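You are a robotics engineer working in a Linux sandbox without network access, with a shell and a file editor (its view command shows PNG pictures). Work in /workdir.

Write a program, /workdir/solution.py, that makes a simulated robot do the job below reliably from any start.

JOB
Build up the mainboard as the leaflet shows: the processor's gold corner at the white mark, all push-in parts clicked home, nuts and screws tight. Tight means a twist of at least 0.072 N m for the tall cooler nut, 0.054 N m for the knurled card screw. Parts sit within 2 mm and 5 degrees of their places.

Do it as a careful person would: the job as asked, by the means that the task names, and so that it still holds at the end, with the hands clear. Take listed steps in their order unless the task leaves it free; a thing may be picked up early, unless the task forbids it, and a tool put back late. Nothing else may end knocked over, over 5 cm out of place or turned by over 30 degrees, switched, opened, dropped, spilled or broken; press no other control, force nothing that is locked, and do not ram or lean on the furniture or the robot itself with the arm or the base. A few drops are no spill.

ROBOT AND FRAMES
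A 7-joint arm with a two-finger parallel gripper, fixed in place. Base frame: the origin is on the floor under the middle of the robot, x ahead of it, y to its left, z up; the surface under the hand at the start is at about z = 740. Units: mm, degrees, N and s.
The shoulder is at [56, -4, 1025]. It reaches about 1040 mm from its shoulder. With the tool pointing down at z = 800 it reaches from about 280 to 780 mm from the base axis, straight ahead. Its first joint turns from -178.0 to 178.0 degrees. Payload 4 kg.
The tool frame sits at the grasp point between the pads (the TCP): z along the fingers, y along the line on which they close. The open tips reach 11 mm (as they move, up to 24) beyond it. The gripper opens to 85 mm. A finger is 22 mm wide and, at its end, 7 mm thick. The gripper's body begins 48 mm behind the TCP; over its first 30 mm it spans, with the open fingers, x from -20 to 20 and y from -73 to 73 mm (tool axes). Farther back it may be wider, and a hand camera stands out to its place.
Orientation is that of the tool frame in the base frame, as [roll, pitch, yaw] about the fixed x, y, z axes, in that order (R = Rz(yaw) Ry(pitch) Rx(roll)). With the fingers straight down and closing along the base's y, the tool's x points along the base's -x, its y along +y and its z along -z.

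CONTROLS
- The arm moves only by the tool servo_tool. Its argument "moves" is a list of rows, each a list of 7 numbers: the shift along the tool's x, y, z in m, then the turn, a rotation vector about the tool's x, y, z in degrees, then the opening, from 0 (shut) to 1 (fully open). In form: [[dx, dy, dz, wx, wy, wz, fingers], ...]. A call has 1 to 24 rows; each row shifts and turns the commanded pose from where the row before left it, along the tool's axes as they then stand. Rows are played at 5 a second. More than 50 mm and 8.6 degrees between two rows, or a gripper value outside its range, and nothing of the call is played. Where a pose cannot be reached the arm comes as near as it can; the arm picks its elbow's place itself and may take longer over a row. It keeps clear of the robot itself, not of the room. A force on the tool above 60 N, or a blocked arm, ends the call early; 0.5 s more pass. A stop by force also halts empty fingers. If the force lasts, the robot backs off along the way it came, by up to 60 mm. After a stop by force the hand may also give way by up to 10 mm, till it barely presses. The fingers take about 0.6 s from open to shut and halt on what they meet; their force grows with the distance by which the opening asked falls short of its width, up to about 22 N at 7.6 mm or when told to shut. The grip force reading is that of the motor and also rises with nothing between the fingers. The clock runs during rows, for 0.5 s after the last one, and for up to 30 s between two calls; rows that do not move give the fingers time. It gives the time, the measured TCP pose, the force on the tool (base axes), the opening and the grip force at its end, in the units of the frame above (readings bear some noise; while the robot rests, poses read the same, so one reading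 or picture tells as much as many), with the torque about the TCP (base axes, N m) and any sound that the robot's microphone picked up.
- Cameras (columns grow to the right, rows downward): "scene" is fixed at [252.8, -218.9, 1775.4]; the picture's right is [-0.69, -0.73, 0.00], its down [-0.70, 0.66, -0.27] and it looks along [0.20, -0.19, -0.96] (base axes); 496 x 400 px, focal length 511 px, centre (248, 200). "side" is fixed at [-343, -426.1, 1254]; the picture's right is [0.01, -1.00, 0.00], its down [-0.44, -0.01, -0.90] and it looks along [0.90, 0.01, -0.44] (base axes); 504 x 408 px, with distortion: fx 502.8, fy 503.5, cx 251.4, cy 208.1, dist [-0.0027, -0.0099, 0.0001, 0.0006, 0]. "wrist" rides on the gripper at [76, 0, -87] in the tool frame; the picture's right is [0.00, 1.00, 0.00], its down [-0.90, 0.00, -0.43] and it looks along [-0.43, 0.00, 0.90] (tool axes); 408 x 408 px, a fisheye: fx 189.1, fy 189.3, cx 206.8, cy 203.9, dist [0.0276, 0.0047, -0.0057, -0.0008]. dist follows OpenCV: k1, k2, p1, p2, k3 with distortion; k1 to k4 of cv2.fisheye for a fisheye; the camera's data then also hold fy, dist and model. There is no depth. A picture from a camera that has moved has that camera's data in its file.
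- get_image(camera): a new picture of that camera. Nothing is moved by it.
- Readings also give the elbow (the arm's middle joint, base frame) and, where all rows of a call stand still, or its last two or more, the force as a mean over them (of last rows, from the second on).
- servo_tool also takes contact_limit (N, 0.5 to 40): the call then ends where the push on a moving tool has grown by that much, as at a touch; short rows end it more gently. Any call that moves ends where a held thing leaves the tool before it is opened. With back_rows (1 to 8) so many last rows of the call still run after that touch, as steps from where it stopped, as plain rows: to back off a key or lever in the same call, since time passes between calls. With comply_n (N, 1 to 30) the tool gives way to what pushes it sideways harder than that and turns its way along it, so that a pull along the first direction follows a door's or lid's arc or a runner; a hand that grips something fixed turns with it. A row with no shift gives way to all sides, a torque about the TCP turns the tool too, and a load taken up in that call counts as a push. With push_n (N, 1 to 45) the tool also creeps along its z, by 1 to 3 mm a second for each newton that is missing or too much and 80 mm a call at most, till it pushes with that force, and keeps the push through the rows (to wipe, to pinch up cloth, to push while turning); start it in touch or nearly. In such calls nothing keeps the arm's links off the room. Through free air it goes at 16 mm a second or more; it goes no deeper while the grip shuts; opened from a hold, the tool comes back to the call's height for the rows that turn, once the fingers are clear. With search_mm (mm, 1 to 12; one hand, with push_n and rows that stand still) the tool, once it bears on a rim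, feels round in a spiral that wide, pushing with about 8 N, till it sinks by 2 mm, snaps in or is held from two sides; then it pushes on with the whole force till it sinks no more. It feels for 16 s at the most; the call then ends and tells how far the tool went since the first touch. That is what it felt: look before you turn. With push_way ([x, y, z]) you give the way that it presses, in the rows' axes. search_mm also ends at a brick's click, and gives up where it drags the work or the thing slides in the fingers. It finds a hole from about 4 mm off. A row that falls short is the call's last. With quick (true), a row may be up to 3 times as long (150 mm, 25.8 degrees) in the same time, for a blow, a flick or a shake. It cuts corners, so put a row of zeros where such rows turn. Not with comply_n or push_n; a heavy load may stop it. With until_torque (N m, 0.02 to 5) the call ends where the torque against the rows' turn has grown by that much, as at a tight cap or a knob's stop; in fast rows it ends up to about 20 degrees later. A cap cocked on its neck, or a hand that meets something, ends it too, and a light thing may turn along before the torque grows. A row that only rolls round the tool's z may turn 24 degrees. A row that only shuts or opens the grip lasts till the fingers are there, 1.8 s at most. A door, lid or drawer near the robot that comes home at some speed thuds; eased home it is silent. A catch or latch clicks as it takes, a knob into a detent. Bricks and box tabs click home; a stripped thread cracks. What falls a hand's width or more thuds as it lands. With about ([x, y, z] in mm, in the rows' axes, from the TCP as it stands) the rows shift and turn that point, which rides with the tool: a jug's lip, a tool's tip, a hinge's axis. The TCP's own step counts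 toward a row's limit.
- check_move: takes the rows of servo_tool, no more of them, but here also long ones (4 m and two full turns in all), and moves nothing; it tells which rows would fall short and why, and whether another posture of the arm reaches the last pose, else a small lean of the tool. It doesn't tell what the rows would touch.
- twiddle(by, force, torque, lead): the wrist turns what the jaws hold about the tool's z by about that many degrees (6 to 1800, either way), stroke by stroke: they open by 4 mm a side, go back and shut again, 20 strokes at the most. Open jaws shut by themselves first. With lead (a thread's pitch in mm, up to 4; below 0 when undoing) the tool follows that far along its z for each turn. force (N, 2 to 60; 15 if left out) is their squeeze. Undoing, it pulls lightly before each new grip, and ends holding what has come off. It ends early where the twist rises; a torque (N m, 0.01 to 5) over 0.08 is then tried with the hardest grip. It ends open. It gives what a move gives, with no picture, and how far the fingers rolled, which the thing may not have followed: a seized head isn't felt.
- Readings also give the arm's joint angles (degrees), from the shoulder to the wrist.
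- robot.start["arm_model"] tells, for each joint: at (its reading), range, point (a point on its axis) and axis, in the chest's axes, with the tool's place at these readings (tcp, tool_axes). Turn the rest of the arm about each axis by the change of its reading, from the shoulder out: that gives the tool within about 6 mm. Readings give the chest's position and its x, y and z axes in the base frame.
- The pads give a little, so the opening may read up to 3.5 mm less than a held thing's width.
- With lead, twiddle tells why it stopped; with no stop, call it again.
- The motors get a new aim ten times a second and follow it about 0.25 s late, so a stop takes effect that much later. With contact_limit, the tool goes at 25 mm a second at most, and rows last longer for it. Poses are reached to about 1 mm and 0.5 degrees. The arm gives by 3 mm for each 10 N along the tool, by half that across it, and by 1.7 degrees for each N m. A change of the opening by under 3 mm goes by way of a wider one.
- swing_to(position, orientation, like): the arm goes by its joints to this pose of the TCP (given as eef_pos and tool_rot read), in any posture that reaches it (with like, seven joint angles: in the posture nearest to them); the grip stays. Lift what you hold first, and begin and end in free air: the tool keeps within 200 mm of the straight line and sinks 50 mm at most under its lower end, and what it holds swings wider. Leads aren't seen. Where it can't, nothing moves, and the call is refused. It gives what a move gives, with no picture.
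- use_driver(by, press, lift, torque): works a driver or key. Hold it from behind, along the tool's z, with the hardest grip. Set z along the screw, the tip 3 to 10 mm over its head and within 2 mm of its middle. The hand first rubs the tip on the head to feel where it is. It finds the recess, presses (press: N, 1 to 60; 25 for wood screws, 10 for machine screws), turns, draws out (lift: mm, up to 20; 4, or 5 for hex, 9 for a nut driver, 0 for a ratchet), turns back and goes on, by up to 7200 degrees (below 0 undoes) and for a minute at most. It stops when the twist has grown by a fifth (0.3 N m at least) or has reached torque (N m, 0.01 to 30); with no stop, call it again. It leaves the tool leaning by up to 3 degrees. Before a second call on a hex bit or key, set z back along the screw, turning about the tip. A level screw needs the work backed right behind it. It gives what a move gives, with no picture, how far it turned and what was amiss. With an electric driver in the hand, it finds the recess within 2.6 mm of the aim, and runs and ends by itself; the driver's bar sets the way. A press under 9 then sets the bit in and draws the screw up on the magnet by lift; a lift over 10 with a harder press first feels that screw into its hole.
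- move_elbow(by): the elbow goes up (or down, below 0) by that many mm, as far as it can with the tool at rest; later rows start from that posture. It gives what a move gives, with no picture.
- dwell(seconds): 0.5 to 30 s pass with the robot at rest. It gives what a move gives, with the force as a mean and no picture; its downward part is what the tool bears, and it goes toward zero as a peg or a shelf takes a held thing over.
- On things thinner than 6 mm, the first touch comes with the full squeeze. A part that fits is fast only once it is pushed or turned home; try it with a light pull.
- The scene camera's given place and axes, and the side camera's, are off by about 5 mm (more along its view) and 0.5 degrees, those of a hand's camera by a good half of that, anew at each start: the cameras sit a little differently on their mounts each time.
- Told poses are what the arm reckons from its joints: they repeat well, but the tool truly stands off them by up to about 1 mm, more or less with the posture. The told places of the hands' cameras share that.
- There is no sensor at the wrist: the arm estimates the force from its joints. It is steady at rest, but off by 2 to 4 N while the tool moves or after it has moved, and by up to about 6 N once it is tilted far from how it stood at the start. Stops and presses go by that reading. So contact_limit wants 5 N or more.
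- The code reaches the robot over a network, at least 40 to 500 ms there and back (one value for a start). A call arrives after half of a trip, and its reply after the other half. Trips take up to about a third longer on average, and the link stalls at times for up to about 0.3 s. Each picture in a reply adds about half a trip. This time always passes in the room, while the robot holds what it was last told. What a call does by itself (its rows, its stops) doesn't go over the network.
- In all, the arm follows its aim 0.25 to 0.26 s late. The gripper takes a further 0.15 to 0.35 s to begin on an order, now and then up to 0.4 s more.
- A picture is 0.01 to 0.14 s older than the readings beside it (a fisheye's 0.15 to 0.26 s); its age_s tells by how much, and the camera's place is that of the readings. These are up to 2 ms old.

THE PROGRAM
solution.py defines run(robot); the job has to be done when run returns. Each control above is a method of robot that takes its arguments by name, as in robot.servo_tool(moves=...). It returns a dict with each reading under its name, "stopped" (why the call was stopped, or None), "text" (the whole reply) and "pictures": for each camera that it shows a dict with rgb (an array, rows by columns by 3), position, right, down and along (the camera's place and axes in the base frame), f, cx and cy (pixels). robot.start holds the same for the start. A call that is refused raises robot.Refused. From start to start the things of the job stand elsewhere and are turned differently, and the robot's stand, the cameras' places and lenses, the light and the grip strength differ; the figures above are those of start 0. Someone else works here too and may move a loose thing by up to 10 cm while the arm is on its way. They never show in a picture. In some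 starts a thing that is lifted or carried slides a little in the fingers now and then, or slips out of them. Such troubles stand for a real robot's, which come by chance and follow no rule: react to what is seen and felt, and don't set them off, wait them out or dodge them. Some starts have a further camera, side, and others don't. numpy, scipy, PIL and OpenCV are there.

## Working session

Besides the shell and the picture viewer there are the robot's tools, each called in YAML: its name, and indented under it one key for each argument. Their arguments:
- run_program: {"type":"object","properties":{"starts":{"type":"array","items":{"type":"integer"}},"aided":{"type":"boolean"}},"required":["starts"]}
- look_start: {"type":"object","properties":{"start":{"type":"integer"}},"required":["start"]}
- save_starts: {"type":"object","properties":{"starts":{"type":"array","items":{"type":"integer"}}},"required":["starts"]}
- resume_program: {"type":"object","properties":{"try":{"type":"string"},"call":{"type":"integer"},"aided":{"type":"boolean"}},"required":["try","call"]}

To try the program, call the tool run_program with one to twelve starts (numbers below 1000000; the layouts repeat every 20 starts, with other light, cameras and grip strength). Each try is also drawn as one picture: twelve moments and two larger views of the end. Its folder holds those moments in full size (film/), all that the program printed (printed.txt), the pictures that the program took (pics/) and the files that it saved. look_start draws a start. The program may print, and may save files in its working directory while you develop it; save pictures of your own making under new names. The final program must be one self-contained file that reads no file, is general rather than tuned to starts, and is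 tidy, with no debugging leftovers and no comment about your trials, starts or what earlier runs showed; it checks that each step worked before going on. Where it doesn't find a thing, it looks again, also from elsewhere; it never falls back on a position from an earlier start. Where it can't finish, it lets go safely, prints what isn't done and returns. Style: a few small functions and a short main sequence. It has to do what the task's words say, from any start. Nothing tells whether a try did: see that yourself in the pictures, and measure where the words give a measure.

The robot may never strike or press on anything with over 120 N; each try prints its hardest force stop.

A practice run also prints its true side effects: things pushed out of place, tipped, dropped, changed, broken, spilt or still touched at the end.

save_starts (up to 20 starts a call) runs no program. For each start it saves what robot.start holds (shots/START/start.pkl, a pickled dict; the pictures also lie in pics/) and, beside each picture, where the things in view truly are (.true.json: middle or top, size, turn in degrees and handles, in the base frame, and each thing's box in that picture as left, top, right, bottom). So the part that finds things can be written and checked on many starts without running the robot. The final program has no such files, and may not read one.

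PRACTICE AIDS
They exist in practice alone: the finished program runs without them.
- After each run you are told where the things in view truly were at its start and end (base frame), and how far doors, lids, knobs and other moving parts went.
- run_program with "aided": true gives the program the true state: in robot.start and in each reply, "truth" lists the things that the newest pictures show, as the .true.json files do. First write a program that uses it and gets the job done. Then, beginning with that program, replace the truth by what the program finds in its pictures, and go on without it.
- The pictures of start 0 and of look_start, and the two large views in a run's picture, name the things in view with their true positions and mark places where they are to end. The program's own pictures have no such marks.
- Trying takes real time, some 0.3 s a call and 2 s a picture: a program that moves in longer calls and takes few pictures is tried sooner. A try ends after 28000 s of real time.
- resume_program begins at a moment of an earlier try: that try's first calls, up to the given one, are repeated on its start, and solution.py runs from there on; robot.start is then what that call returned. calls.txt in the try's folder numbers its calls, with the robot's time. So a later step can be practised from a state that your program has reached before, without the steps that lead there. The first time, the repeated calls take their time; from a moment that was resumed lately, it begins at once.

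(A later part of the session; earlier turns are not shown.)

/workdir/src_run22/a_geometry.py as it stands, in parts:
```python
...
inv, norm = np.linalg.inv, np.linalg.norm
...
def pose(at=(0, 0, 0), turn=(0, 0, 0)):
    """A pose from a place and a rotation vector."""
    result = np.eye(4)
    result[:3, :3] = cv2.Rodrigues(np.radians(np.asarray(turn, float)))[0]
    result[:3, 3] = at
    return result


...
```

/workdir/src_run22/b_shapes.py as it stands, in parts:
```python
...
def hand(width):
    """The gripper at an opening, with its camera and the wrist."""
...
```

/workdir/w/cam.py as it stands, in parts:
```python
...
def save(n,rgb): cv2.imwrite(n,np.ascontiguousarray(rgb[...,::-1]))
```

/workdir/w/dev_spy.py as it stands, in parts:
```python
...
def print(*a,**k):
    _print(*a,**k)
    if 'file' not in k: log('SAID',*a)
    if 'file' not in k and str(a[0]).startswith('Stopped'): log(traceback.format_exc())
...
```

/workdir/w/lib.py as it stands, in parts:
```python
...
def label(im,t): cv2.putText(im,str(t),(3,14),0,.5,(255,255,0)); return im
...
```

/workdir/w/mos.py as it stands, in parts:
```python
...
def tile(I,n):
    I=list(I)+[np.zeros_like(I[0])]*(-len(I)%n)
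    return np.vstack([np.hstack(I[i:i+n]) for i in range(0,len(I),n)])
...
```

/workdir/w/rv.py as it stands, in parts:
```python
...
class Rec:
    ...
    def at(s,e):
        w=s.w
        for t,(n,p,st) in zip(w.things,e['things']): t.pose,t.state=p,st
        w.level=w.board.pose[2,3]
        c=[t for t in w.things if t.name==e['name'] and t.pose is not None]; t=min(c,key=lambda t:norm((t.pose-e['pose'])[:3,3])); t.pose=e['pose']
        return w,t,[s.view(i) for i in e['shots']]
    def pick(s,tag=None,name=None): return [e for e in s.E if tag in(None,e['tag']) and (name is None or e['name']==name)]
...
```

```bash
cd /workdir; sed -n 700,722p runs/022_start132/log.txt | cut -c1-230; echo; sed -n 741,757p runs/022_start132/log.txt | cut -c1-200; echo; sed -n '1203,1220p;1326,1342p;1367,1384p' runs/022_start137/log.txt | cut -c1-200; echo; sed -n 672,690p runs/022_start139/log.txt | cut -c1-200
```

```text
confirm network card True q0.26 moved [0.  0.1 0.1] [ 0.5  0.4 -0.2]
CLOSE network card w1.6 overlap 6.4 at [-343.3 -255.7    1.5] z [0.26, 0.97, 0.01] y [0.03, 0.01, -1.0]
   #592 t1392 servo_tool 1  [-352.1 -289.5    1.2] F [ 0.  -2.1  3.3] Tz 0.16 w 13.9 j3 -12 
   #593 t1392 dwell 0  [-352.5 -289.6    0.8] F [-0.5 -2.2  2.7] Tz 0.23 w 13.9 j3 -12 
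   #594 t1394 servo_tool 1 {'contact_limit': 9} [-343.  -256.     1.3] F [ 0.3 -1.2  1.6] Tz 0.07 w 13.9 j3 -9 
   #595 t1396 dwell 0  [-343.  -256.1    1.3] F [ 0.5 -1.6  1.6] Tz 0.05 w 13.9 j3 -9 
   #596 t1396 servo_tool 1  [-343.2 -254.9    1.6] F [-0.6 -1.9  1.2] Tz 0.16 w 13.9 j3 -9 
   #597 t1398 servo_tool 3  [-343.2 -255.     1.8] F [-0.3 -1.7  2.1] Tz 0.1 w 1.7 j3 -9 
   #598 t1399 servo_tool 1 {'contact_limit': 15} [-343.2 -255.1   26.7] F [ 0.3 -2.6 -0.8] Tz 0.16 w 1.7 j3 -9 
   #599 t1401 servo_tool 5  [-343.2 -254.8  220.1] F [-0.2 -2.   0.9] Tz 0.23 w 1.7 j3 -14 
   #600 t1405 swing_to 0  [-205.8 -201.5  125.9] F [-0.8 -2.3  1.5] Tz -0.33 w 1.7 j3 -6 
   #601 t1409 swing_to 0  [-108.6   68.6  237.3] F [-0.1 -1.6 -1.2] Tz -0.2 w 1.7 j3 1 
   #602 t1410 servo_tool 3  [-108.6   65.5  125. ] F [-5.4  3.1  5.3] Tz -0.1 w 1.7 j3 2 
   #603 t1411 dwell 0  [-108.6   65.7  125. ] F [-6.   3.6  5.7] Tz -0.13 w 1.7 j3 2 
   #604 picture 95
held network card slide 43.2 q0.37 [ 16.7  -0.1 -13.5] [-0.3 42.2 -0.5]
   #605 t1418 servo_tool 24  [ 221.9 -253.2   72.1] F [ 0.2 -2.4  1.7] Tz 0.29 w 1.7 j3 -37 
   #606 t1419 servo_tool 2  [ 222.2 -253.5   24.7] F [ 0.9 -2.7  1.7] Tz 0.18 w 1.7 j3 -34 
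   #607 t1420 dwell 0  [ 222.4 -253.8   25. ] F [ 0.6 -2.5  1.5] Tz 0.16 w 1.7 j3 -34 
   #608 picture 96
held network card slide 0.6 q0.30 [-0.1  0.4 -0.4] [-0.   0.   0.3]
   #609 t1421 servo_tool 1 {'contact_limit': 8} [ 223.1 -255.2    9.3] F [ 1.6 -2.9  1.2] Tz 0.26 w 1.7 j3 -34 
   #610 t1422 dwell 0  [ 222.9 -255.2    9.3] F [ 1.3 -2.9  1. ] Tz 0.28 w 1.7 j3 -34 

confirm network card True q0.32 moved [ 0.1 -0.1  0.4] [-0.   0.4 -0.1]
CLOSE network card w1.6 overlap 8.0 at [ 209.8 -253.6    1.6] z [0.0, 1.0, 0.0] y [0.02, 0.0, -1.0]
   #627 t1450 servo_tool 1  [ 209.7 -288.6    0.9] F [ 0.3 -2.3  1.7] Tz 0.24 w 13.9 j3 -14 
   #628 t1451 dwell 0  [ 209.9 -288.1    1.7] F [ 0.6 -1.4  1.9] Tz -0.04 w 13.9 j3 -14 
   #629 t1452 servo_tool 1  [ 209.7 -289.3    1.6] F [ 0.6 -1.9  1.9] Tz 0.05 w 13.9 j3 -14 
   #630 t1453 servo_tool 1 {'contact_limit': 9} [ 209.4 -254.2    1.3] F [-0.7 -0.9  1.6] Tz 0.09 w 13.9 j3 -17 
   #631 t1454 dwell 0  [ 209.4 -254.1    1.5] F [-0.4 -1.3  1.6] Tz 0.13 w 13.9 j3 -17 
   #632 t1455 servo_tool 1  [ 210.5 -254.     1.4] F [ 0.  -1.7  1.6] Tz 0.16 w 13.9 j3 -17 
   #633 t1457 servo_tool 3  [ 210.4 -252.9    1.6] F [-0.1 -1.9  1.4] Tz 0.14 w 1.7 j3 -17 
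   #634 t1458 servo_tool 1 {'contact_limit': 15} [ 210.3 -253.5   26.4] F [ 0.3 -1.9 -0.6] Tz 0.06 w 1.7 j3 -18 
   #635 t1464 servo_tool 24  [-90.8  54.  176.8] F [-0.8 -2.3 -0.7] Tz -0.24 w 1.7 j3 10 
   #636 t1465 servo_tool 4  [-107.6   71.9  123.3] F [ 0.6 -1.3 -0.3] Tz -0.16 w 1.7 j3 10 
   #637 t1466 dwell 0  [-107.9   71.8  124.1] F [ 0.7 -0.5 -0.7] Tz -0.14 w 1.7 j3 10 
   #638 picture 100
held network card slide 1.3 q0.46 [ 0.1 -0.6 -0. ] [ 1.1 -1.   0.1]
   #639 t1468 servo_tool 1 {'contact_limit': 8} [-108.8   71.3  104.4] F [-0.3 -2.5  0.4] Tz -0.18 w 1.7 j3 10 
   #640 t1469 dwell 0  [-108.8   71.5  105. ] F [-0.1 -1.9 -0.6] Tz -0.14 w 1.7 j3 10 

confirm network card True q0.37 moved [-0.   0.  -0.6] [ 0.4  0.  -0.2]
CLOSE network card w1.6 overlap 8.0 at [-344.9 -253.9    1.5] z [0.0, 1.0, 0.01] y [0.03, 0.01, -1.0]
   #1061 t2159 servo_tool 1  [-344.8 -289.     0.7] F [ 0.4 -2.6  0.1] Tz 0.24 w 14.0 j3 -7 
   #1062 t2160 dwell 0  [-344.9 -289.     1.1] F [ 1.3 -2.2  1.4] Tz 0.19 w 14.0 j3 -7 
   #1063 t2162 servo_tool 1 {'contact_limit': 9} [-344.9 -253.1    1.2] F [ 0.8 -1.1  1.7] Tz 0.19 w 14.0 j3 -4 
   #1064 t2163 dwell 0  [-345.  -253.3    1.1] F [ 1.2 -0.4  1.7] Tz 0.04 w 14.0 j3 -4 
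   #1065 t2164 servo_tool 1  [-345.2 -254.7    1.8] F [ 0.4 -1.7  0.4] Tz 0.31 w 14.0 j3 -4 
   #1066 t2166 servo_tool 3  [-345.4 -254.6    1.7] F [ 0.5 -0.8  0.1] Tz 0.15 w 1.6 j3 -4 
   #1067 t2167 servo_tool 1 {'contact_limit': 15} [-345.2 -254.7   27.3] F [ 1.2 -0.4 -1.5] Tz 0.02 w 1.6 j3 -4 
   #1068 t2170 servo_tool 4  [-344.4 -254.7  189.3] F [ 0.4 -1.4  0.8] Tz 0.08 w 1.6 j3 -6 
   #1069 t2172 swing_to 0  [-191.2 -182.3  158.1] F [ 1.5 -0.3 -1.5] Tz -0.25 w 1.6 j3 -3 
   #1070 t2174 swing_to 0  [-156.2 -120.3  115.4] F [ 2.3 -1.2 -2. ] Tz -0.34 w 1.6 j3 -0 
   #1071 t2177 swing_to 0  [-109.1   71.2  206.2] F [ 0.9 -2.1 -1.4] Tz -0.17 w 1.6 j3 2 
   #1072 t2178 servo_tool 2  [-109.2   69.5  123.7] F [-0.2 -1.2  3.6] Tz 0.12 w 1.6 j3 2 
   #1073 t2179 dwell 0  [-109.3   69.8  124. ] F [-0.6  0.2  4.6] Tz -0.09 w 1.6 j3 2 
   #1074 picture 190
held network card slide 45.9 q0.24 [ 12.   -0.2 -23.8] [-0.2 40.6 -0.4]
   #1075 t2186 servo_tool 18  [-281.  -180.4   88.8] F [ 0.9 -1.4 -0.6] Tz -0.02 w 1.6 j3 3 
CLOSE network card w1.6 overlap 9.7 at [-347.2 -253.3    1.5] z [0.25, 0.97, 0.02] y [0.03, 0.01, -1.0]
   #1171 t2338 servo_tool 1  [-355.  -287.2    1. ] F [-0.1  0.3  0.2] Tz 0.03 w 14.0 j3 -7 
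   #1172 t2339 dwell 0  [-355.  -287.2    1. ] F [-0.8  0.7 -0.7] Tz 0.2 w 14.0 j3 -7 
   #1173 t2340 servo_tool 1  [-356.5 -287.2   -0.4] F [ 0.4 -0.8  0.8] Tz 0.08 w 14.0 j3 -6 
   #1174 t2342 servo_tool 1 {'contact_limit': 9} [-347.3 -253.3    0.8] F [ 0.4  0.3 -2.2] Tz 0.02 w 14.0 j3 -4 
   #1175 t2343 dwell 0  [-347.4 -253.6    0.7] F [ 0.7  0.2 -0.9] Tz -0.09 w 14.0 j3 -4 
   #1176 t2344 servo_tool 1  [-347.2 -253.6    1.8] F [ 1.8 -1.9  0.1] Tz -0.1 w 14.0 j3 -4 
   #1177 t2345 servo_tool 3  [-347.2 -253.6    2. ] F [ 1.2 -1.8 -0.6] Tz -0.1 w 1.6 j3 -4 
   #1178 t2347 servo_tool 1 {'contact_limit': 15} [-347.7 -253.4   26.7] F [ 0.7 -1.1 -3.1] Tz 0.04 w 1.6 j3 -4 
   #1179 t2349 servo_tool 4  [-347.4 -252.7  205.8] F [ 0.9 -2.4 -1.5] Tz 0.19 w 1.6 j3 -6 
   #1180 t2352 swing_to 0  [-187.2 -172.4  118.1] F [ 0.9 -1.5 -0.7] Tz -0.14 w 1.6 j3 -2 
   #1181 t2357 swing_to 0  [-108.5   68.9  219.5] F [ 2.8 -1.4 -1.2] Tz -0.12 w 1.6 j3 2 
   #1182 t2358 servo_tool 3  [-109.1   66.3  122.3] F [-0.9  2.6  4.9] Tz -0.08 w 1.6 j3 2 
   #1183 t2359 dwell 0  [-109.3   66.4  122. ] F [-0.5  3.1  5.2] Tz -0.1 w 1.6 j3 2 
   #1184 picture 214
held network card slide 39.6 q0.28 [ 14.   -0.5 -13.2] [ 0.1 40.5 -0.1]
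   #1185 t2366 servo_tool 21  [-324.7 -251.4   33.7] F [-0.3 -1.3 -1. ] Tz 0.22 w 1.6 j3 41 
CLOSE network card w1.6 overlap 9.9 at [-294.7 -253.2    4.3] z [0.26, 0.96, -0.06] y [0.19, 0.01, 0.98]
   #1206 t2396 servo_tool 1  [-304.1 -286.3    5.7] F [ 0.2 -0.6 -1.3] Tz 0.12 w 14.0 j3 33 
   #1207 t2397 dwell 0  [-304.2 -286.4    6.1] F [ 0.4 -0.3 -0.2] Tz 0.11 w 14.0 j3 33 
   #1208 t2398 servo_tool 1  [-303.5 -287.1    4.6] F [ 2.5 -0.3 -0.1] Tz -0.21 w 14.0 j3 33 
   #1209 t2400 servo_tool 1 {'contact_limit': 9} [-294.6 -253.6    3.9] F [ 1.3  0.3 -0.8] Tz -0.17 w 14.0 j3 36 
   #1210 t2401 dwell 0  [-294.7 -253.8    3.9] F [ 1.6 -0.5  0. ] Tz -0.2 w 14.0 j3 36 
   #1211 t2401 servo_tool 1  [-294.2 -253.     4.1] F [ 2.6 -2.  -0.6] Tz -0.14 w 14.0 j3 36 
   #1212 t2403 servo_tool 3  [-294.8 -252.3    4.2] F [ 0.1 -0.3  2.2] Tz 0.05 w 1.6 j3 36 
   #1213 t2404 servo_tool 1 {'contact_limit': 15} [-294.4 -252.9   29.4] F [ 2.8 -1.5 -0.6] Tz -0.09 w 1.6 j3 38 
   #1214 t2406 servo_tool 5  [-294.2 -252.3  217.9] F [ 0.1 -2.2 -1.2] Tz 0.27 w 1.6 j3 53 
   #1215 t2409 swing_to 0  [-259.  -149.1  139. ] F [ 1.7  2.  -1.6] Tz -0.14 w 1.6 j3 36 
   #1216 t2411 swing_to 0  [-212.9  -61.7  109.3] F [ 2.3 -1.  -0.3] Tz -0.29 w 1.6 j3 19 
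   #1217 t2414 swing_to 0  [-109.4   54.7  232.3] F [ 3.2 -2.2 -2. ] Tz 0.01 w 1.6 j3 1 
   #1218 t2415 servo_tool 3  [-109.1   54.6  119.9] F [ 1.9 -0.5  2.5] Tz -0.1 w 1.6 j3 1 
   #1219 t2416 dwell 0  [-109.    54.6  119.8] F [ 2.6 -1.   1.7] Tz 0.0 w 1.6 j3 1 
   #1220 picture 219
held network card slide 47.1 q0.26 [ -2.3  -0.3 -27.8] [ 0.1 36.8 -0.7]
   #1221 t2423 servo_tool 20  [-297.9 -250.3   30.7] F [ 1.5 -0.8 -1.4] Tz -0.1 w 1.6 j3 21 

CLOSE network card w1.6 overlap 8.0 at [-285.3 -253.     7.2] z [0.01, 1.0, -0.0] y [0.19, 0.0, 0.98]
   #569 t1510 servo_tool 1  [-285.4 -288.7    7.4] F [ 2.6 -0.3  0.8] Tz 0.03 w 13.2 j3 1 
   #570 t1511 dwell 0  [-285.4 -288.7    7.5] F [2.5 0.5 0.1] Tz -0.05 w 13.2 j3 1 
   #571 t1512 servo_tool 1  [-286.1 -287.4    6.6] F [ 2.3 -0.1  0.2] Tz 0.01 w 13.2 j3 1 
   #572 t1514 servo_tool 1 {'contact_limit': 9} [-285.5 -253.1    7.4] F [ 2.5 -0.1  1.2] Tz -0.03 w 13.2 j3 4 
   #573 t1515 dwell 0  [-285.5 -252.9    7.4] F [ 2.6 -0.1  1.3] Tz -0.07 w 13.2 j3 4 
   #574 t1517 servo_tool 3  [-285.2 -252.9    7.5] F [ 2.6 -0.1  2. ] Tz -0.1 w 1.6 j3 4 
   #575 t1519 servo_tool 1 {'contact_limit': 15} [-285.3 -253.2   32.3] F [ 1.  -0.6  1.2] Tz 0.15 w 1.6 j3 4 
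   #576 t1524 servo_tool 24  [-112.3   71.1  126.6] F [-4.4  5.1 11.7] Tz 0.14 w 1.6 j3 -15 
   #577 t1526 dwell 0  [-112.1   71.3  126.2] F [-4.2  4.9 11.3] Tz 0.12 w 1.6 j3 -15 
   #578 picture 91
held network card slide 0.0 q0.03 [0. 0. 0.] [-0. -0.  0.]
   #579 t1528 servo_tool 1 {'contact_limit': 8} [-111.3   69.   103.6] F [-3.3  8.7  9.3] Tz 0.37 w 1.6 j3 -15 
   #580 t1529 dwell 0  [-111.3   69.3  102.8] F [-3.   8.6  8.7] Tz 0.31 w 1.6 j3 -15 
   #581 t1530 servo_tool 1  [-107.9   71.4  105. ] F [-3.3  8.5  9.4] Tz 0.17 w 1.6 j3 -15 
INSTALL network card seat tool at [-108.6   71.6   92.5] z [-0.0, 0.01, -1.0]
   #582 t1532 servo_tool 1 {'contact_limit': 6} [-107.5   72.2   97.6] F [1.5 1.9 4.5] Tz 0.15 w 1.6 j3 -14 stopped in row 1: contact
   #583 t1536 servo_tool 6 {'push_n': 24, 'search_mm': 4} [-108.    67.5   78.9] F [1.5 0.1 3.8] Tz 0.07 w 1.6 j3 -11 the tool went since the first touch: [-2.4, 2.5, -16.6] | stopped in row 6: it san
   #584 t1538 servo_tool 6 {'push_n': 24} [-108.9   67.9   77.4] F [-7.4  5.4 22.7] Tz -0.06 w 1.6 j3 -10 
```

```bash
cd /workdir; sed -n 1,98p src/b_shapes.py | grep -v "^$" | cut -c1-200 | sed -n 1,75p; sed -n 108,132p src/b_shapes.py
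```

```text
# ---------------------------------------------------------------- what the things look like
# Each paint under white light: in shadow, as it mostly looks, at its brightest, and its scatter.
PAINTS = {
    'any': ((0, 0, 0), (110, 105, 95), (330, 330, 330), 30),
    'print': ((0, 0, 0), (110, 108, 108), (300, 300, 300), 6),
    'wood': ((70, 55, 39), (140, 113, 81), (190, 156, 114), 4),
    'white': ((60, 58, 52), (180, 180, 177), (270, 270, 270), 4),
    'metal': ((55, 55, 53), (170, 172, 178), (290, 290, 295), 5),
    'chrome': ((25, 28, 22), (85, 72, 55), (170, 170, 175), 11),
    'fins': ((35, 28, 22), (96, 95, 95), (200, 208, 220), 5),
    'black': ((0, 0, 0), (37, 36, 36), (85, 85, 88), 4),
    'gloss': ((8, 5, 2), (48, 42, 37), (100, 97, 95), 6),
    'board': ((8, 16, 11), (53, 80, 63), (85, 120, 97), 4),
    'green': ((18, 40, 24), (49, 98, 66), (82, 140, 102), 5),
    'blue': ((4, 12, 35), (42, 62, 112), (95, 125, 195), 7),
    'red': ((60, 10, 8), (140, 51, 50), (190, 90, 88), 6),
    'gold': ((80, 60, 15), (172, 137, 55), (245, 250, 185), 11),
    'brass': ((45, 22, 0), (98, 71, 24), (200, 168, 95), 7),
    'cream': ((45, 43, 32), (118, 114, 96), (195, 195, 180), 6),
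}
PCB = 10.6
SOCKET, STUDS, SCREW_HOLES = (52, 28), ((-4, 28), (108, 28)), ((-115.5, 138), (-54.7, 138))
def corners(paint, x, y, length, width, arms, wall, z0, z1):
    """Four angle pieces round a seat."""
    solids = []
    for a, b in itertools.product((-1, 1), repeat=2):
        u, v = x + a * length / 2, y + b * width / 2
        solids += [box(paint, u, u + a * wall, v + b * wall, v - b * arms[1], z0, z1),
                   box(paint, u, u - a * arms[0], v, v + b * wall, z0, z1)]
    return solids
def slot(paint, x, y, length, width, gap, z0, z1):
    """Two walls with a gap that runs along the longer side."""
    if length > width:
        return [box(paint, x - length / 2, x + length / 2, y + s * gap / 2, y + s * width / 2, z0, z1) for s in (-1, 1)]
    return [box(paint, x + s * gap / 2, x + s * length / 2, y - width / 2, y + width / 2, z0, z1) for s in (-1, 1)]
FLOOR = Shape(slab('print', 0, 0, 6000, 6000, -10, 0), step=1000)
LEAFLET = Shape(box('print', -210, 210, 0, 2, 0, 300), box('print', -214, 214, 2, 130, -4, 300), step=6)
BOARD = Shape(
    slab('board', 0, 0, 244, 244, 9, PCB), slab('print', 0, 0, 234, 234, 3, 9),
    box('metal', -137.2, 137.2, -133.5, 149.2, 0, 3),
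    box('print', -133, -126, 131, 145, 3, 77), box('print', -41, -34, 131, 145, 3, 77),
    box('metal', -133, -34, 129.5, 147, 77, 83.5), *[rod('black', x, y, 4, 83.5, 83.6) for x, y in SCREW_HOLES],
    box('print', -5.5, 8, 104, 123.5, PCB, 37), box('blue', 14.5, 44, 104, 123.5, PCB, 22.5),
    box('print', 51, 65, 104, 123.5, PCB, 24.5), box('print', 70.5, 92.5, 104, 123.5, PCB, 38.5),
    box('print', 100, 114, 104, 123.5, PCB, 44),
    slab('black', -108.6, 67.5, 7.5, 26, PCB, 21.6), slab('black', -47.8, 37.5, 7.5, 90, PCB, 21.6),
    slab('white', -88.4, 37.4, 8.5, 85, PCB, 21.6), slab('white', -68.1, 37.4, 8.5, 85, PCB, 21.6),
    slab('black', -92, -21, 16, 14, PCB, 12), slab('black', -76, -62, 26.5, 26.5, PCB, 12.6),
    *corners('white', -76, -62, 35.6, 35.6, (7, 7), 2.6, PCB, 17),
    slab('black', *SOCKET, 38, 38, PCB, 15), slab('gold', *SOCKET, 32.5, 32.5, 15, 15.2),
    *corners('black', *SOCKET, 38.2, 38.2, (8, 8), 3, PCB, 18),
    box('print', 19.5, 36, -5, 11.5, PCB, PCB + 0.05),
    slab('black', 52, 80, 68, 12, PCB, 12.6), *corners('white', 52, 80, 70.6, 14.6, (11, 7.3), 2.6, PCB, 16),
    *[rod('gold', x, y, 9.4, PCB, 22) for x, y in STUDS], *[rod('metal', x, y, 4, 22, 34) for x, y in STUDS],
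    *[slab('black', 45, y, 140, 7.4, PCB, 17) for y in (-32, -52, -72)],
    *[slab('blue', 45, y, 128, 7.4, PCB, 18.5) for y in (-42, -62, -82)],
    *[slab('white', x, y, 6, 7.4, PCB, 25) for y in (-42, -62, -82) for x in (-22, 112)],
    rod('black', -98, -104, 15, PCB, 15), rod('metal', -98, -104, 6, 15, 15.2),
    slab('black', -109.5, -104, 2.5, 16, PCB, 18), slab('black', -86.5, -104, 2.5, 16, PCB, 18),
    rod('white', -48, -104, 17.7, PCB, 17.5), slab('cream', 66, -111, 52, 9, PCB, 25),
    slab('red', -8, -112, 14, 5, PCB, 18), slab('red', 12, -112, 14, 5, PCB, 18),
    *[rod('any', x, y, 6, PCB, 17.7) for x, y in [(16 + 13 * n, 64) for n in range(7)] + [
        (-14, 70), (-14, 58), (-20, -8), (-30, -20), (112, -6), (-114, -34), (-114, -46)]],
    step=3)
TRAY = Shape(slab('white', 0, 0, 160, 135, 0, 13.5), slab('white', 45, 37.5, 26, 26, 13.5, 21), rod('white', -35, 45, 12, 13.5, 21),
             *[rod('black', x, 3.5, 4, 13.5, 13.6) for x in (-55, -10)],
             *[rod('black', x, -40.5, 10.5, 13.5, 13.6) for x in (-55, -10)], step=3)
RACK_BASE = slab('white', 0, 0, 160, 96, 0, 8), *[slab('white', x, y, 29, 10, 8, 15) for x in (-55, 55) for y in (-32, 0, 32)]
RACK = Shape(*RACK_BASE, step=3)
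FULL_RACK = Shape(*RACK_BASE, *[slab('green', 0, y, 133, 1.4, 11, 38) for y in (-32, 0, 32)],
                  *[slab('black', 0, y, 120, 3.6, 19, 32) for y in (-32, 0, 32)], step=3)
POSTS = ((-20, 59.7), (-20, -13), (30, 59.7), (30, -73))
STAND = Shape(slab('white', 0, 0, 104, 184, 0, 8), *[slab('white', x, y, 12.2, 8, 8, 20) for x, y in POSTS],
              *[slab('white', x + s * 3.6, y, 5, 8, 20, 31.5) for x, y in POSTS for s in (-1, 1)], step=2)
PROCESSOR = Shape(slab('green', 0, 0, 37.5, 37.5, 0, 1.6), slab('metal', 0, 0, 30, 30, 1.6, 4.8),
CAMERA, OPEN = np.array([76, 0, -87]), 85
PADS = Shape(*[box('black', -10.8, 10.8, s * 42.6, s * 49.7, -26.4, 10.8) for s in (-1, 1)], step=1)


def tip(width):
    """How far the finger tips reach beyond the TCP at an opening."""
    return np.sqrt(57.5 ** 2 - (width / 2 - 5.7) ** 2) - 33


@lru_cache
def hand(width):
    """The gripper at an opening, with its camera and the wrist."""
    end, half = tip(width), width / 2
    solids = [box('black', -38, 38, -42, 42, -138, -78), box('black', -20, 20, -42, 42, -78, -64),
              box('black', 55, 100, -22, 22, -135, -88),
              box('white', -48, 100, -48, 48, -185, -135), box('white', -52, 52, -52, 52, -350, -185)]
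    for s in (-1, 1):
        solids += [box('black', -11, 11, s * half, s * (half + 7.5), end - 37.5, end),
                   box('black', -8, 8, s * (half + 7.5), s * (half + 14), end - 38, end - 9),
                   box('black', -14, 14, s * (half + 1), s * (half + 32), end - 58, end - 38),
                   box('black', -20, 20, s * (half / 2 + 2), s * (half + 14), -64, end - 52),
                   box('black', -14, 14, s * half, s * (63 + half / 4), -96, end - 58)]
    return Shape(*solids)
```

```bash
cd /workdir/w; export OMP_NUM_THREADS=1 OPENBLAS_NUM_THREADS=1; cat > t_nc.py <<'E'
from rv import *
ims=[]
for run,idx in (('022_start132',(95,100)),('022_start137',(190,214,219)),('022_start139',(91,))):
    R=Rec(run)
    for e in R.pick('held','network card'):
        if e['shots'][0] in idx:
            w,t,V=R.at(e); B=inv(w.board.pose)
            print(run,e['shots'],'card axes in board',(B@t.pose)[:3,:3].round(2).tolist(),'origin',(B@t.pose)[:3,3].round(1), 'before', (B@V[0].hand.pose@e['before'])[:3,3].round(1), 'centre',t.shape.centre)
            ims.append(label(cv2.resize(V[0].rgb,(520,520)),f"{run[-3:]} {e['shots']}"))
save('t.png',tile(ims,3))
E
python3 t_nc.py; grep -n "held network\|CLOSE network" ../runs/022_start134/log.txt ../runs/022_start135/log.txt | cut -c1-200
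```

```text
022_start132 [95] card axes in board [[-0.01, -1.0, -0.0], [0.74, -0.01, -0.67], [0.67, -0.01, 0.74]] origin [-109.1  151.8   93. ] before [-108.7  123.5   43. ] centre [-34.1    6.    36.77]
022_start132 [100] card axes in board [[-0.0, -1.0, 0.02], [1.0, -0.0, 0.01], [-0.01, 0.02, 1.0]] origin [-109.2  126.3   43.8] before [-107.9  126.9   44.5] centre [-34.1    6.    36.77]
022_start137 [190] card axes in board [[-0.01, -1.0, 0.0], [0.76, -0.01, -0.65], [0.65, -0.0, 0.76]] origin [-110.   153.    97.5] before [-109.7  125.3   42.5] centre [-34.1    6.    36.77]
022_start137 [214] card axes in board [[-0.01, -1.0, 0.0], [0.76, -0.0, -0.65], [0.65, -0.0, 0.76]] origin [-109.9  150.    90.3] before [-109.1  124.3   42.9] centre [-34.1    6.    36.77]
022_start137 [219] card axes in board [[-0.0, -1.0, 0.01], [0.78, -0.01, -0.63], [0.63, 0.01, 0.78]] origin [-109.8  147.9  100.9] before [-109.3  129.9   44.9] centre [-34.1    6.    36.77]
022_start139 [91] card axes in board [[-0.01, -1.0, 0.0], [1.0, -0.01, -0.0], [0.0, 0.0, 1.0]] origin [-112.7  126.6   45.8] before [-112.7  126.6   45.8] centre [-34.1    6.    36.77]
../runs/022_start134/log.txt:158:CLOSE network card w16.1 overlap 10.0 at [51.7  0.3 51.9] z [-0.27, 0.01, -0.96] y [-0.43, -0.9, 0.11]
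../runs/022_start134/log.txt:170:held network card slide 0.5 q0.32 [ 0.2 -0.3  0.1] [ 0.2  0.3 -0.3]
../runs/022_start134/log.txt:584:CLOSE network card w1.6 overlap 11.7 at [ 422.2 -250.3    1.9] z [-0.01, 1.0, -0.0] y [0.02, -0.0, -1.0]
../runs/022_start134/log.txt:600:held network card slide 0.0 q0.01 [0. 0. 0.] [-0.  0. -0.]
../runs/022_start134/log.txt:704:CLOSE network card w64.0 overlap 2.0 at [17.9 99.9 68.9] z [-0.42, -0.11, -0.9] y [0.8, -0.51, -0.32]
../runs/022_start134/log.txt:722:held network card slide 0.7 q0.33 [0.  0.1 0.1] [0.2 1.2 0.6]
../runs/022_start134/log.txt:749:CLOSE network card w1.6 overlap 8.0 at [ 232.9 -253.1    7.3] z [-0.01, 1.0, -0.0] y [0.19, 0.01, 0.98]
../runs/022_start134/log.txt:765:held network card slide 0.8 q0.24 [-0.2 -0.1 -0.4] [ 0.2  0.5 -0.1]
../runs/022_start135/log.txt:574:CLOSE network card w1.6 overlap 6.2 at [-91.  173.8  79.2] z [0.14, 0.23, -0.96] y [0.86, -0.51, 0.0]
../runs/022_start135/log.txt:685:CLOSE network card w16.1 overlap 10.0 at [-208.5  103.9   61.2] z [-0.02, 0.34, -0.94] y [0.79, 0.58, 0.19]
../runs/022_start135/log.txt:698:held network card slide 0.5 q0.35 [ 0.  -0.4 -0.2] [ 0.1 -0.1 -0. ]
../runs/022_start135/log.txt:719:CLOSE network card w1.6 overlap 8.0 at [ 217.1 -253.5    1. ] z [0.01, 1.0, -0.0] y [0.02, -0.0, -1.0]
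../runs/022_start135/log.txt:733:held network card slide 1.6 q0.34 [-0.1 -0.2 -0.1] [-0.5 -2.5 -0.4]
```

View /workdir/w/t.png

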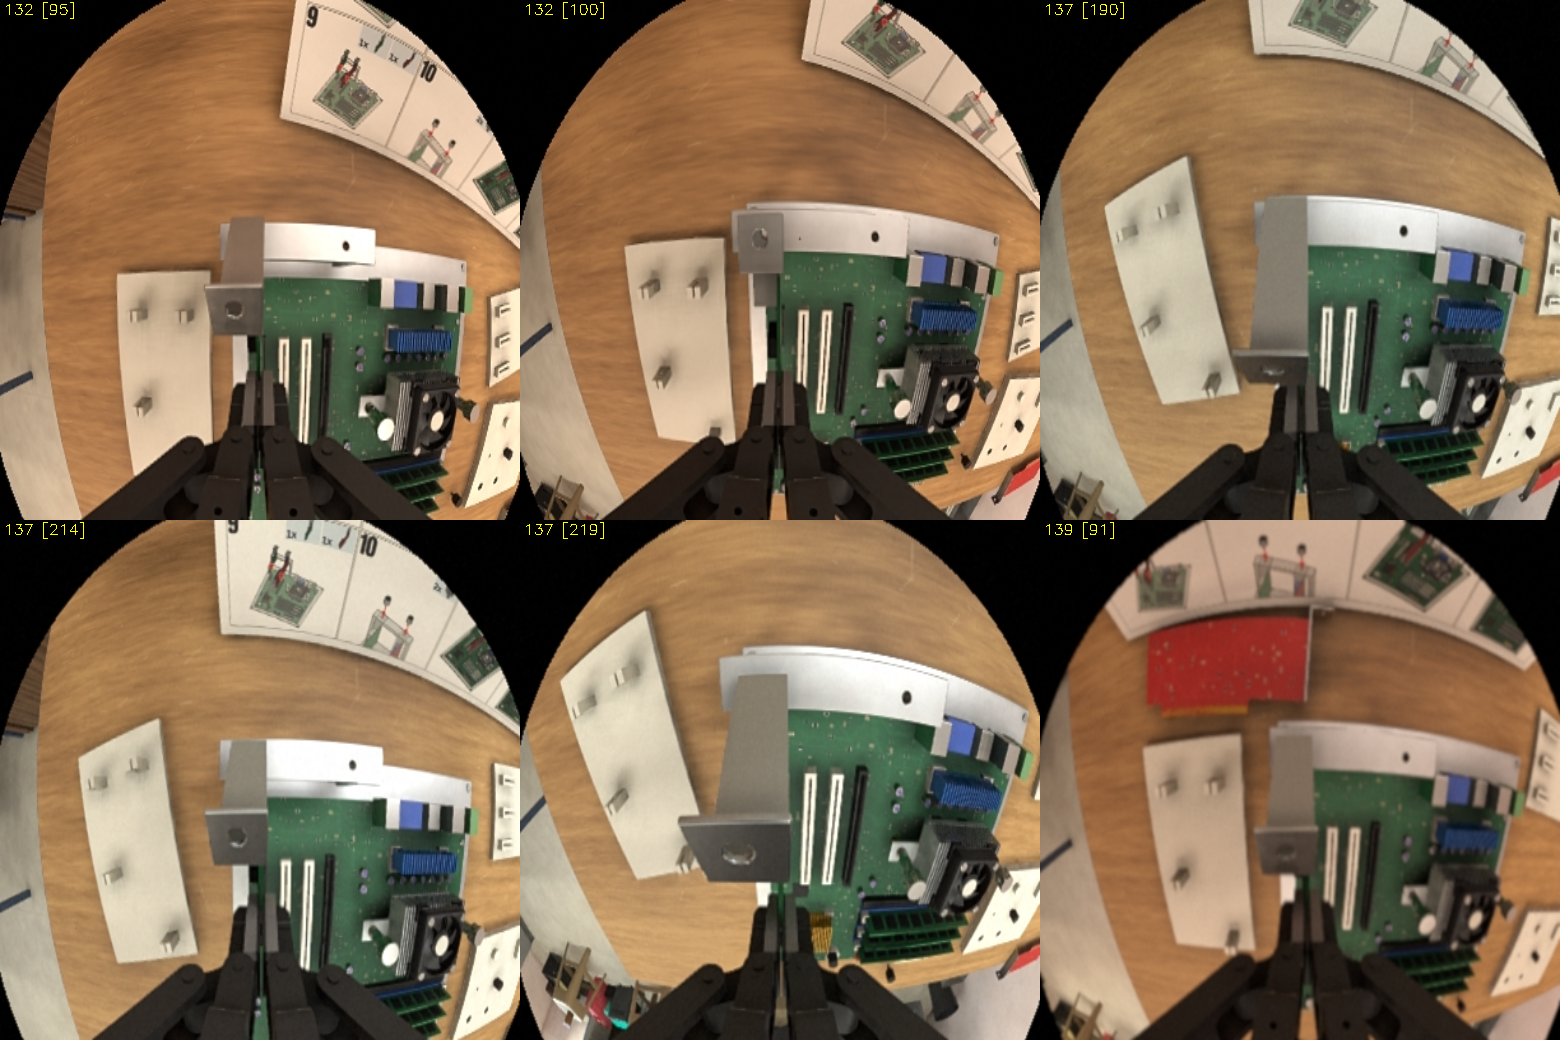

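```bash
cd /workdir/runs; grep -h "^held" 02[0-2]_start*/log.txt 01[89]_start*/log.txt | sed -E 's/^held (.*) slide ([0-9.]+) q([0-9.]+).*/\1|\3/' | python3 -c "
import sys,collections
D=collections.defaultdict(list)
for l in sys.stdin:
    try: a,b=l.strip().split('|'); D[a].append(float(b))
    except: pass
for k,v in D.items(): v.sort(); print(k,len(v),v[:10],v[len(v)//2])
"; n=$(grep -n "INSTALL screw" 022_start133/log.txt | cut -d: -f1 | tr '\n' ' '); echo $n; grep -n "screw" 022_start133/log.txt | cut -c1-190 | head -60
```

```text
memory card 73 [0.22, 0.24, 0.25, 0.26, 0.26, 0.28, 0.28, 0.28, 0.29, 0.29] 0.37
graphics card 58 [0.03, 0.04, 0.04, 0.06, 0.06, 0.07, 0.07, 0.1, 0.15, 0.16] 0.38
processor 24 [0.2, 0.2, 0.21, 0.22, 0.23, 0.23, 0.23, 0.24, 0.25, 0.25] 0.26
beeper 26 [0.24, 0.26, 0.29, 0.3, 0.3, 0.32, 0.33, 0.33, 0.33, 0.34] 0.4
coin cell 24 [0.15, 0.16, 0.19, 0.2, 0.21, 0.21, 0.22, 0.22, 0.23, 0.24] 0.26
regulator sink 33 [0.08, 0.1, 0.1, 0.11, 0.11, 0.13, 0.21, 0.23, 0.28, 0.3] 0.4
chipset sink 25 [0.19, 0.21, 0.28, 0.29, 0.3, 0.32, 0.35, 0.36, 0.36, 0.38] 0.43
processor sink 26 [0.24, 0.25, 0.4, 0.41, 0.41, 0.42, 0.42, 0.46, 0.46, 0.46] 0.47
nut 51 [0.09, 0.12, 0.13, 0.16, 0.17, 0.19, 0.19, 0.19, 0.19, 0.2] 0.25
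fan 258 [0.0, 0.04, 0.11, 0.14, 0.19, 0.19, 0.2, 0.2, 0.2, 0.2] 0.26
network card 59 [0.01, 0.03, 0.21, 0.22, 0.22, 0.24, 0.24, 0.24, 0.24, 0.26] 0.34
screw 66 [0.0, 0.0, 0.0, 0.17, 0.19, 0.2, 0.2, 0.2, 0.21, 0.22] 0.33
782 954 971
761:PLAN screw [269.  -70.3  17.3] up [-0.0, -0.0, 1.0] -> seat cost 0.0+0.4+0.4 w12.8 z [-0.0, -0.0, -1.0] out 1 [] cpu 1
765:confirm screw True q0.66 moved [ 0.3  0.2 -0.5] [ 0.1 -0.1 -0.1]
766:CLOSE screw w12.8 overlap 10.0 at [269.4 -70.   42.2] z [-0.0, -0.0, -1.0] y [0.99, -0.14, -0.0]
779:held screw slide 1.0 q0.35 [-0.9  0.2 -0.3] [ 0.  -0.3  0. ]
782:INSTALL screw seat tool at [-116.7  138.3  114.4] z [-0.0, 0.01, -1.0]
793:DONE screw t1742
794:PLAN screw [224.3 -64.   17.3] up [0.0, -0.0, 1.0] -> seat cost 0.0+0.4+0.4 w12.8 z [-0.0, -0.0, -1.0] out 1 [] cpu 1
798:confirm screw False q0.02 moved [0. 0. 0.] [0. 0. 0.]
799:SAID the screw is not where it was; looking again
803:TROUBLE screw
864:found screw [244.9 -51.5  26.9] [-0.01, 0.0, -1.0] mark 83 pics 18 cpu 20 TRUE []
865:PLAN screw [244.9 -51.5  24. ] up [-0.0, 0.0, -1.0] -> [444.  -95.2  10.9] cost 2.2+1.3+3.1 w12.8 z [-0.57, 0.42, -0.71] out 0 [] cpu 3
870:confirm screw True q0.38 moved [0.6 0.1 3.3] [-0.  -0.2 -0. ]
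871:CLOSE screw w12.8 overlap 5.3 at [257.6 -60.2  39.2] z [-0.57, 0.42, -0.71] y [-0.59, -0.81, 0.0]
885:held screw slide 2.2 q0.26 [-0.9 -0.1 -1.5] [ 0.   7.2 -0. ]
900:confirm screw True q0.35 moved [ 1.4  0.4 -1.8] [ 0.2 -1.2  0.2]
901:PLAN screw [445.3 -94.7   6.4] up [0.0, 1.0, -0.0] -> [ 458.8 -148.4   11.1] cost 1.6+1.0+0.6 w12.8 z [-0.0, -0.0, -1.0] out 0 [] cpu 2
905:confirm screw True q0.43 moved [ 1.6 -1.7  0.2] [-0.1  0.6  0. ]
906:CLOSE screw w12.8 overlap 6.9 at [436.8 -90.   26. ] z [-0.0, -0.0, -1.0] y [-0.54, -0.84, 0.0]
918:held screw slide 0.0 q0.00 [0. 0. 0.] [-0.  0.  0.]
931:confirm screw True q0.56 moved [ -0.5  -0.1 -10.1] [-0.  0. -0.]
932:PLAN screw [ 458.  -148.5    1. ] up [-0.0, -0.0, 1.0] -> seat cost 0.0+0.8+0.4 w12.8 z [0.0, 0.0, -1.0] out 0 [] cpu 2
936:confirm screw True q0.61 moved [ 0.2 -0.2  0.2] [0.1 0.  0. ]
937:CLOSE screw w12.8 overlap 10.0 at [ 458.2 -148.8   26.7] z [0.0, 0.0, -1.0] y [0.8, -0.59, -0.0]
950:held screw slide 0.6 q0.29 [-0.6  0.1 -0.1] [ 0.  -0.1 -0. ]
954:INSTALL screw seat tool at [-56.3 138.7 114.9] z [0.0, -0.0, -1.0]
968:held screw slide 0.8 q0.30 [-0.7  0.2 -0.2] [ 0.1  0.3 -0. ]
971:INSTALL screw seat tool at [-56.7 139.1 114.6] z [0.01, -0.0, -1.0]
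982:SAID the screw did not go home; looking again
986:TROUBLE screw
1095:found screw [-79.1  64.   29.2] [0.0, 1.0, 0.1] mark 11 pics 24 cpu 61 TRUE []
1096:PLAN screw [-79.1  64.   29.2] up [0.0, 1.0, 0.1] -> [-278.8 -180.1    6.5] cost 4.5+0.6+0.5 w22.0 z [-0.01, 0.1, -1.0] out 0 [] cpu 4
1100:confirm screw True q0.17 moved [ 0.2 -0.1 -0.3] [ 2.   2.2 -1.5]
1101:CLOSE screw w22.0 overlap 4.5 at [-84.8  62.5  50.2] z [-0.0, 0.04, -1.0] y [0.08, -1.0, -0.04]
1111:SAID the hand missed the screw; looking again
1115:TROUBLE screw
1127:found screw [-78.5  64.6  28.1] [0.0, 1.0, -0.02] mark 18 pics 2 cpu 1 TRUE []
1128:PLAN screw [-78.5  64.6  28.1] up [0.0, 1.0, -0.02] -> [-291.9 -180.1    6.5] cost 8.2+4.2+0.3 w22.0 z [0.13, -0.02, -0.99] out 0 [] cpu 3
1133:confirm screw False q0.12 moved [0. 0. 0.] [-0.  0.  0.]
1134:CLOSE screw w22.0 overlap 2.0 at [-80.4  65.2  54.4] z [0.13, -0.02, -0.99] y [0.03, -1.0, 0.02]
1143:SAID the hand missed the screw; looking again
1147:TROUBLE screw
1159:found screw [-78.6  64.7  28.4] [-0.0, 1.0, -0.05] mark 18 pics 2 cpu 1 TRUE []
1160:PLAN screw [-78.6  64.7  28.4] up [-0.0, 1.0, -0.05] -> [-311.  -180.2    6.5] cost 8.9+7.5+0.3 w22.0 z [0.13, -0.05, -0.99] out 0 [] cpu 2
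1161:RESCUE screw [-78.6  64.7  28.4] [-0.0, 1.0, -0.05]
1162:DRAG screw [  5.8 -17.4   1. ]
1171:SAID the screw could not be grasped where it lay; looking again
1175:TROUBLE screw
1276:found screw [-78.5  58.   27.9] [0.0, 1.0, -0.05] mark 9 pics 24 cpu 45 TRUE []
1277:PLAN screw [-78.5  58.   27.9] up [0.0, 1.0, -0.05] -> [-265.  -164.4    6.5] cost 4.0+6.2+0.5 w22.0 z [-0.0, -0.05, -1.0] out 0 [] cpu 4
1281:confirm screw True q0.25 moved [ 0.   0.3 -0. ] [-0. -0. -0.]
1282:CLOSE screw w22.0 overlap 4.5 at [-78.5  59.4  49.2] z [-0.0, -0.05, -1.0] y [0.01, 1.0, -0.05]
1292:SAID the hand missed the screw; looking again
1296:TROUBLE screw
1397:found screw [16.9 29.6 59.3] [-0.0, -0.08, 1.0] mark 7 pics 24 cpu 41 TRUE []
1398:PLAN screw [16.9 29.6 62. ] up [-0.12, -0.37, 0.92] -> [ 220.2 -108.8   20.6] cost 1.2+1.1+0.3 w12.8 z [0.58, 0.16, -0.8] out 0 [] cpu 3
1399:RESCUE screw [16.9 29.6 62. ] [-0.12, -0.37, 0.92]
1403:confirm screw True q0.18 moved [-0.   0.2 -1.5] [ 2.7 -1.   0.7]
1404:CLOSE screw w12.8 overlap 7.8 at [12.1 12.6 82.8] z [-0.06, 0.69, -0.72] y [-0.4, -0.68, -0.62]
1414:SAID the hand missed the screw; looking again
```

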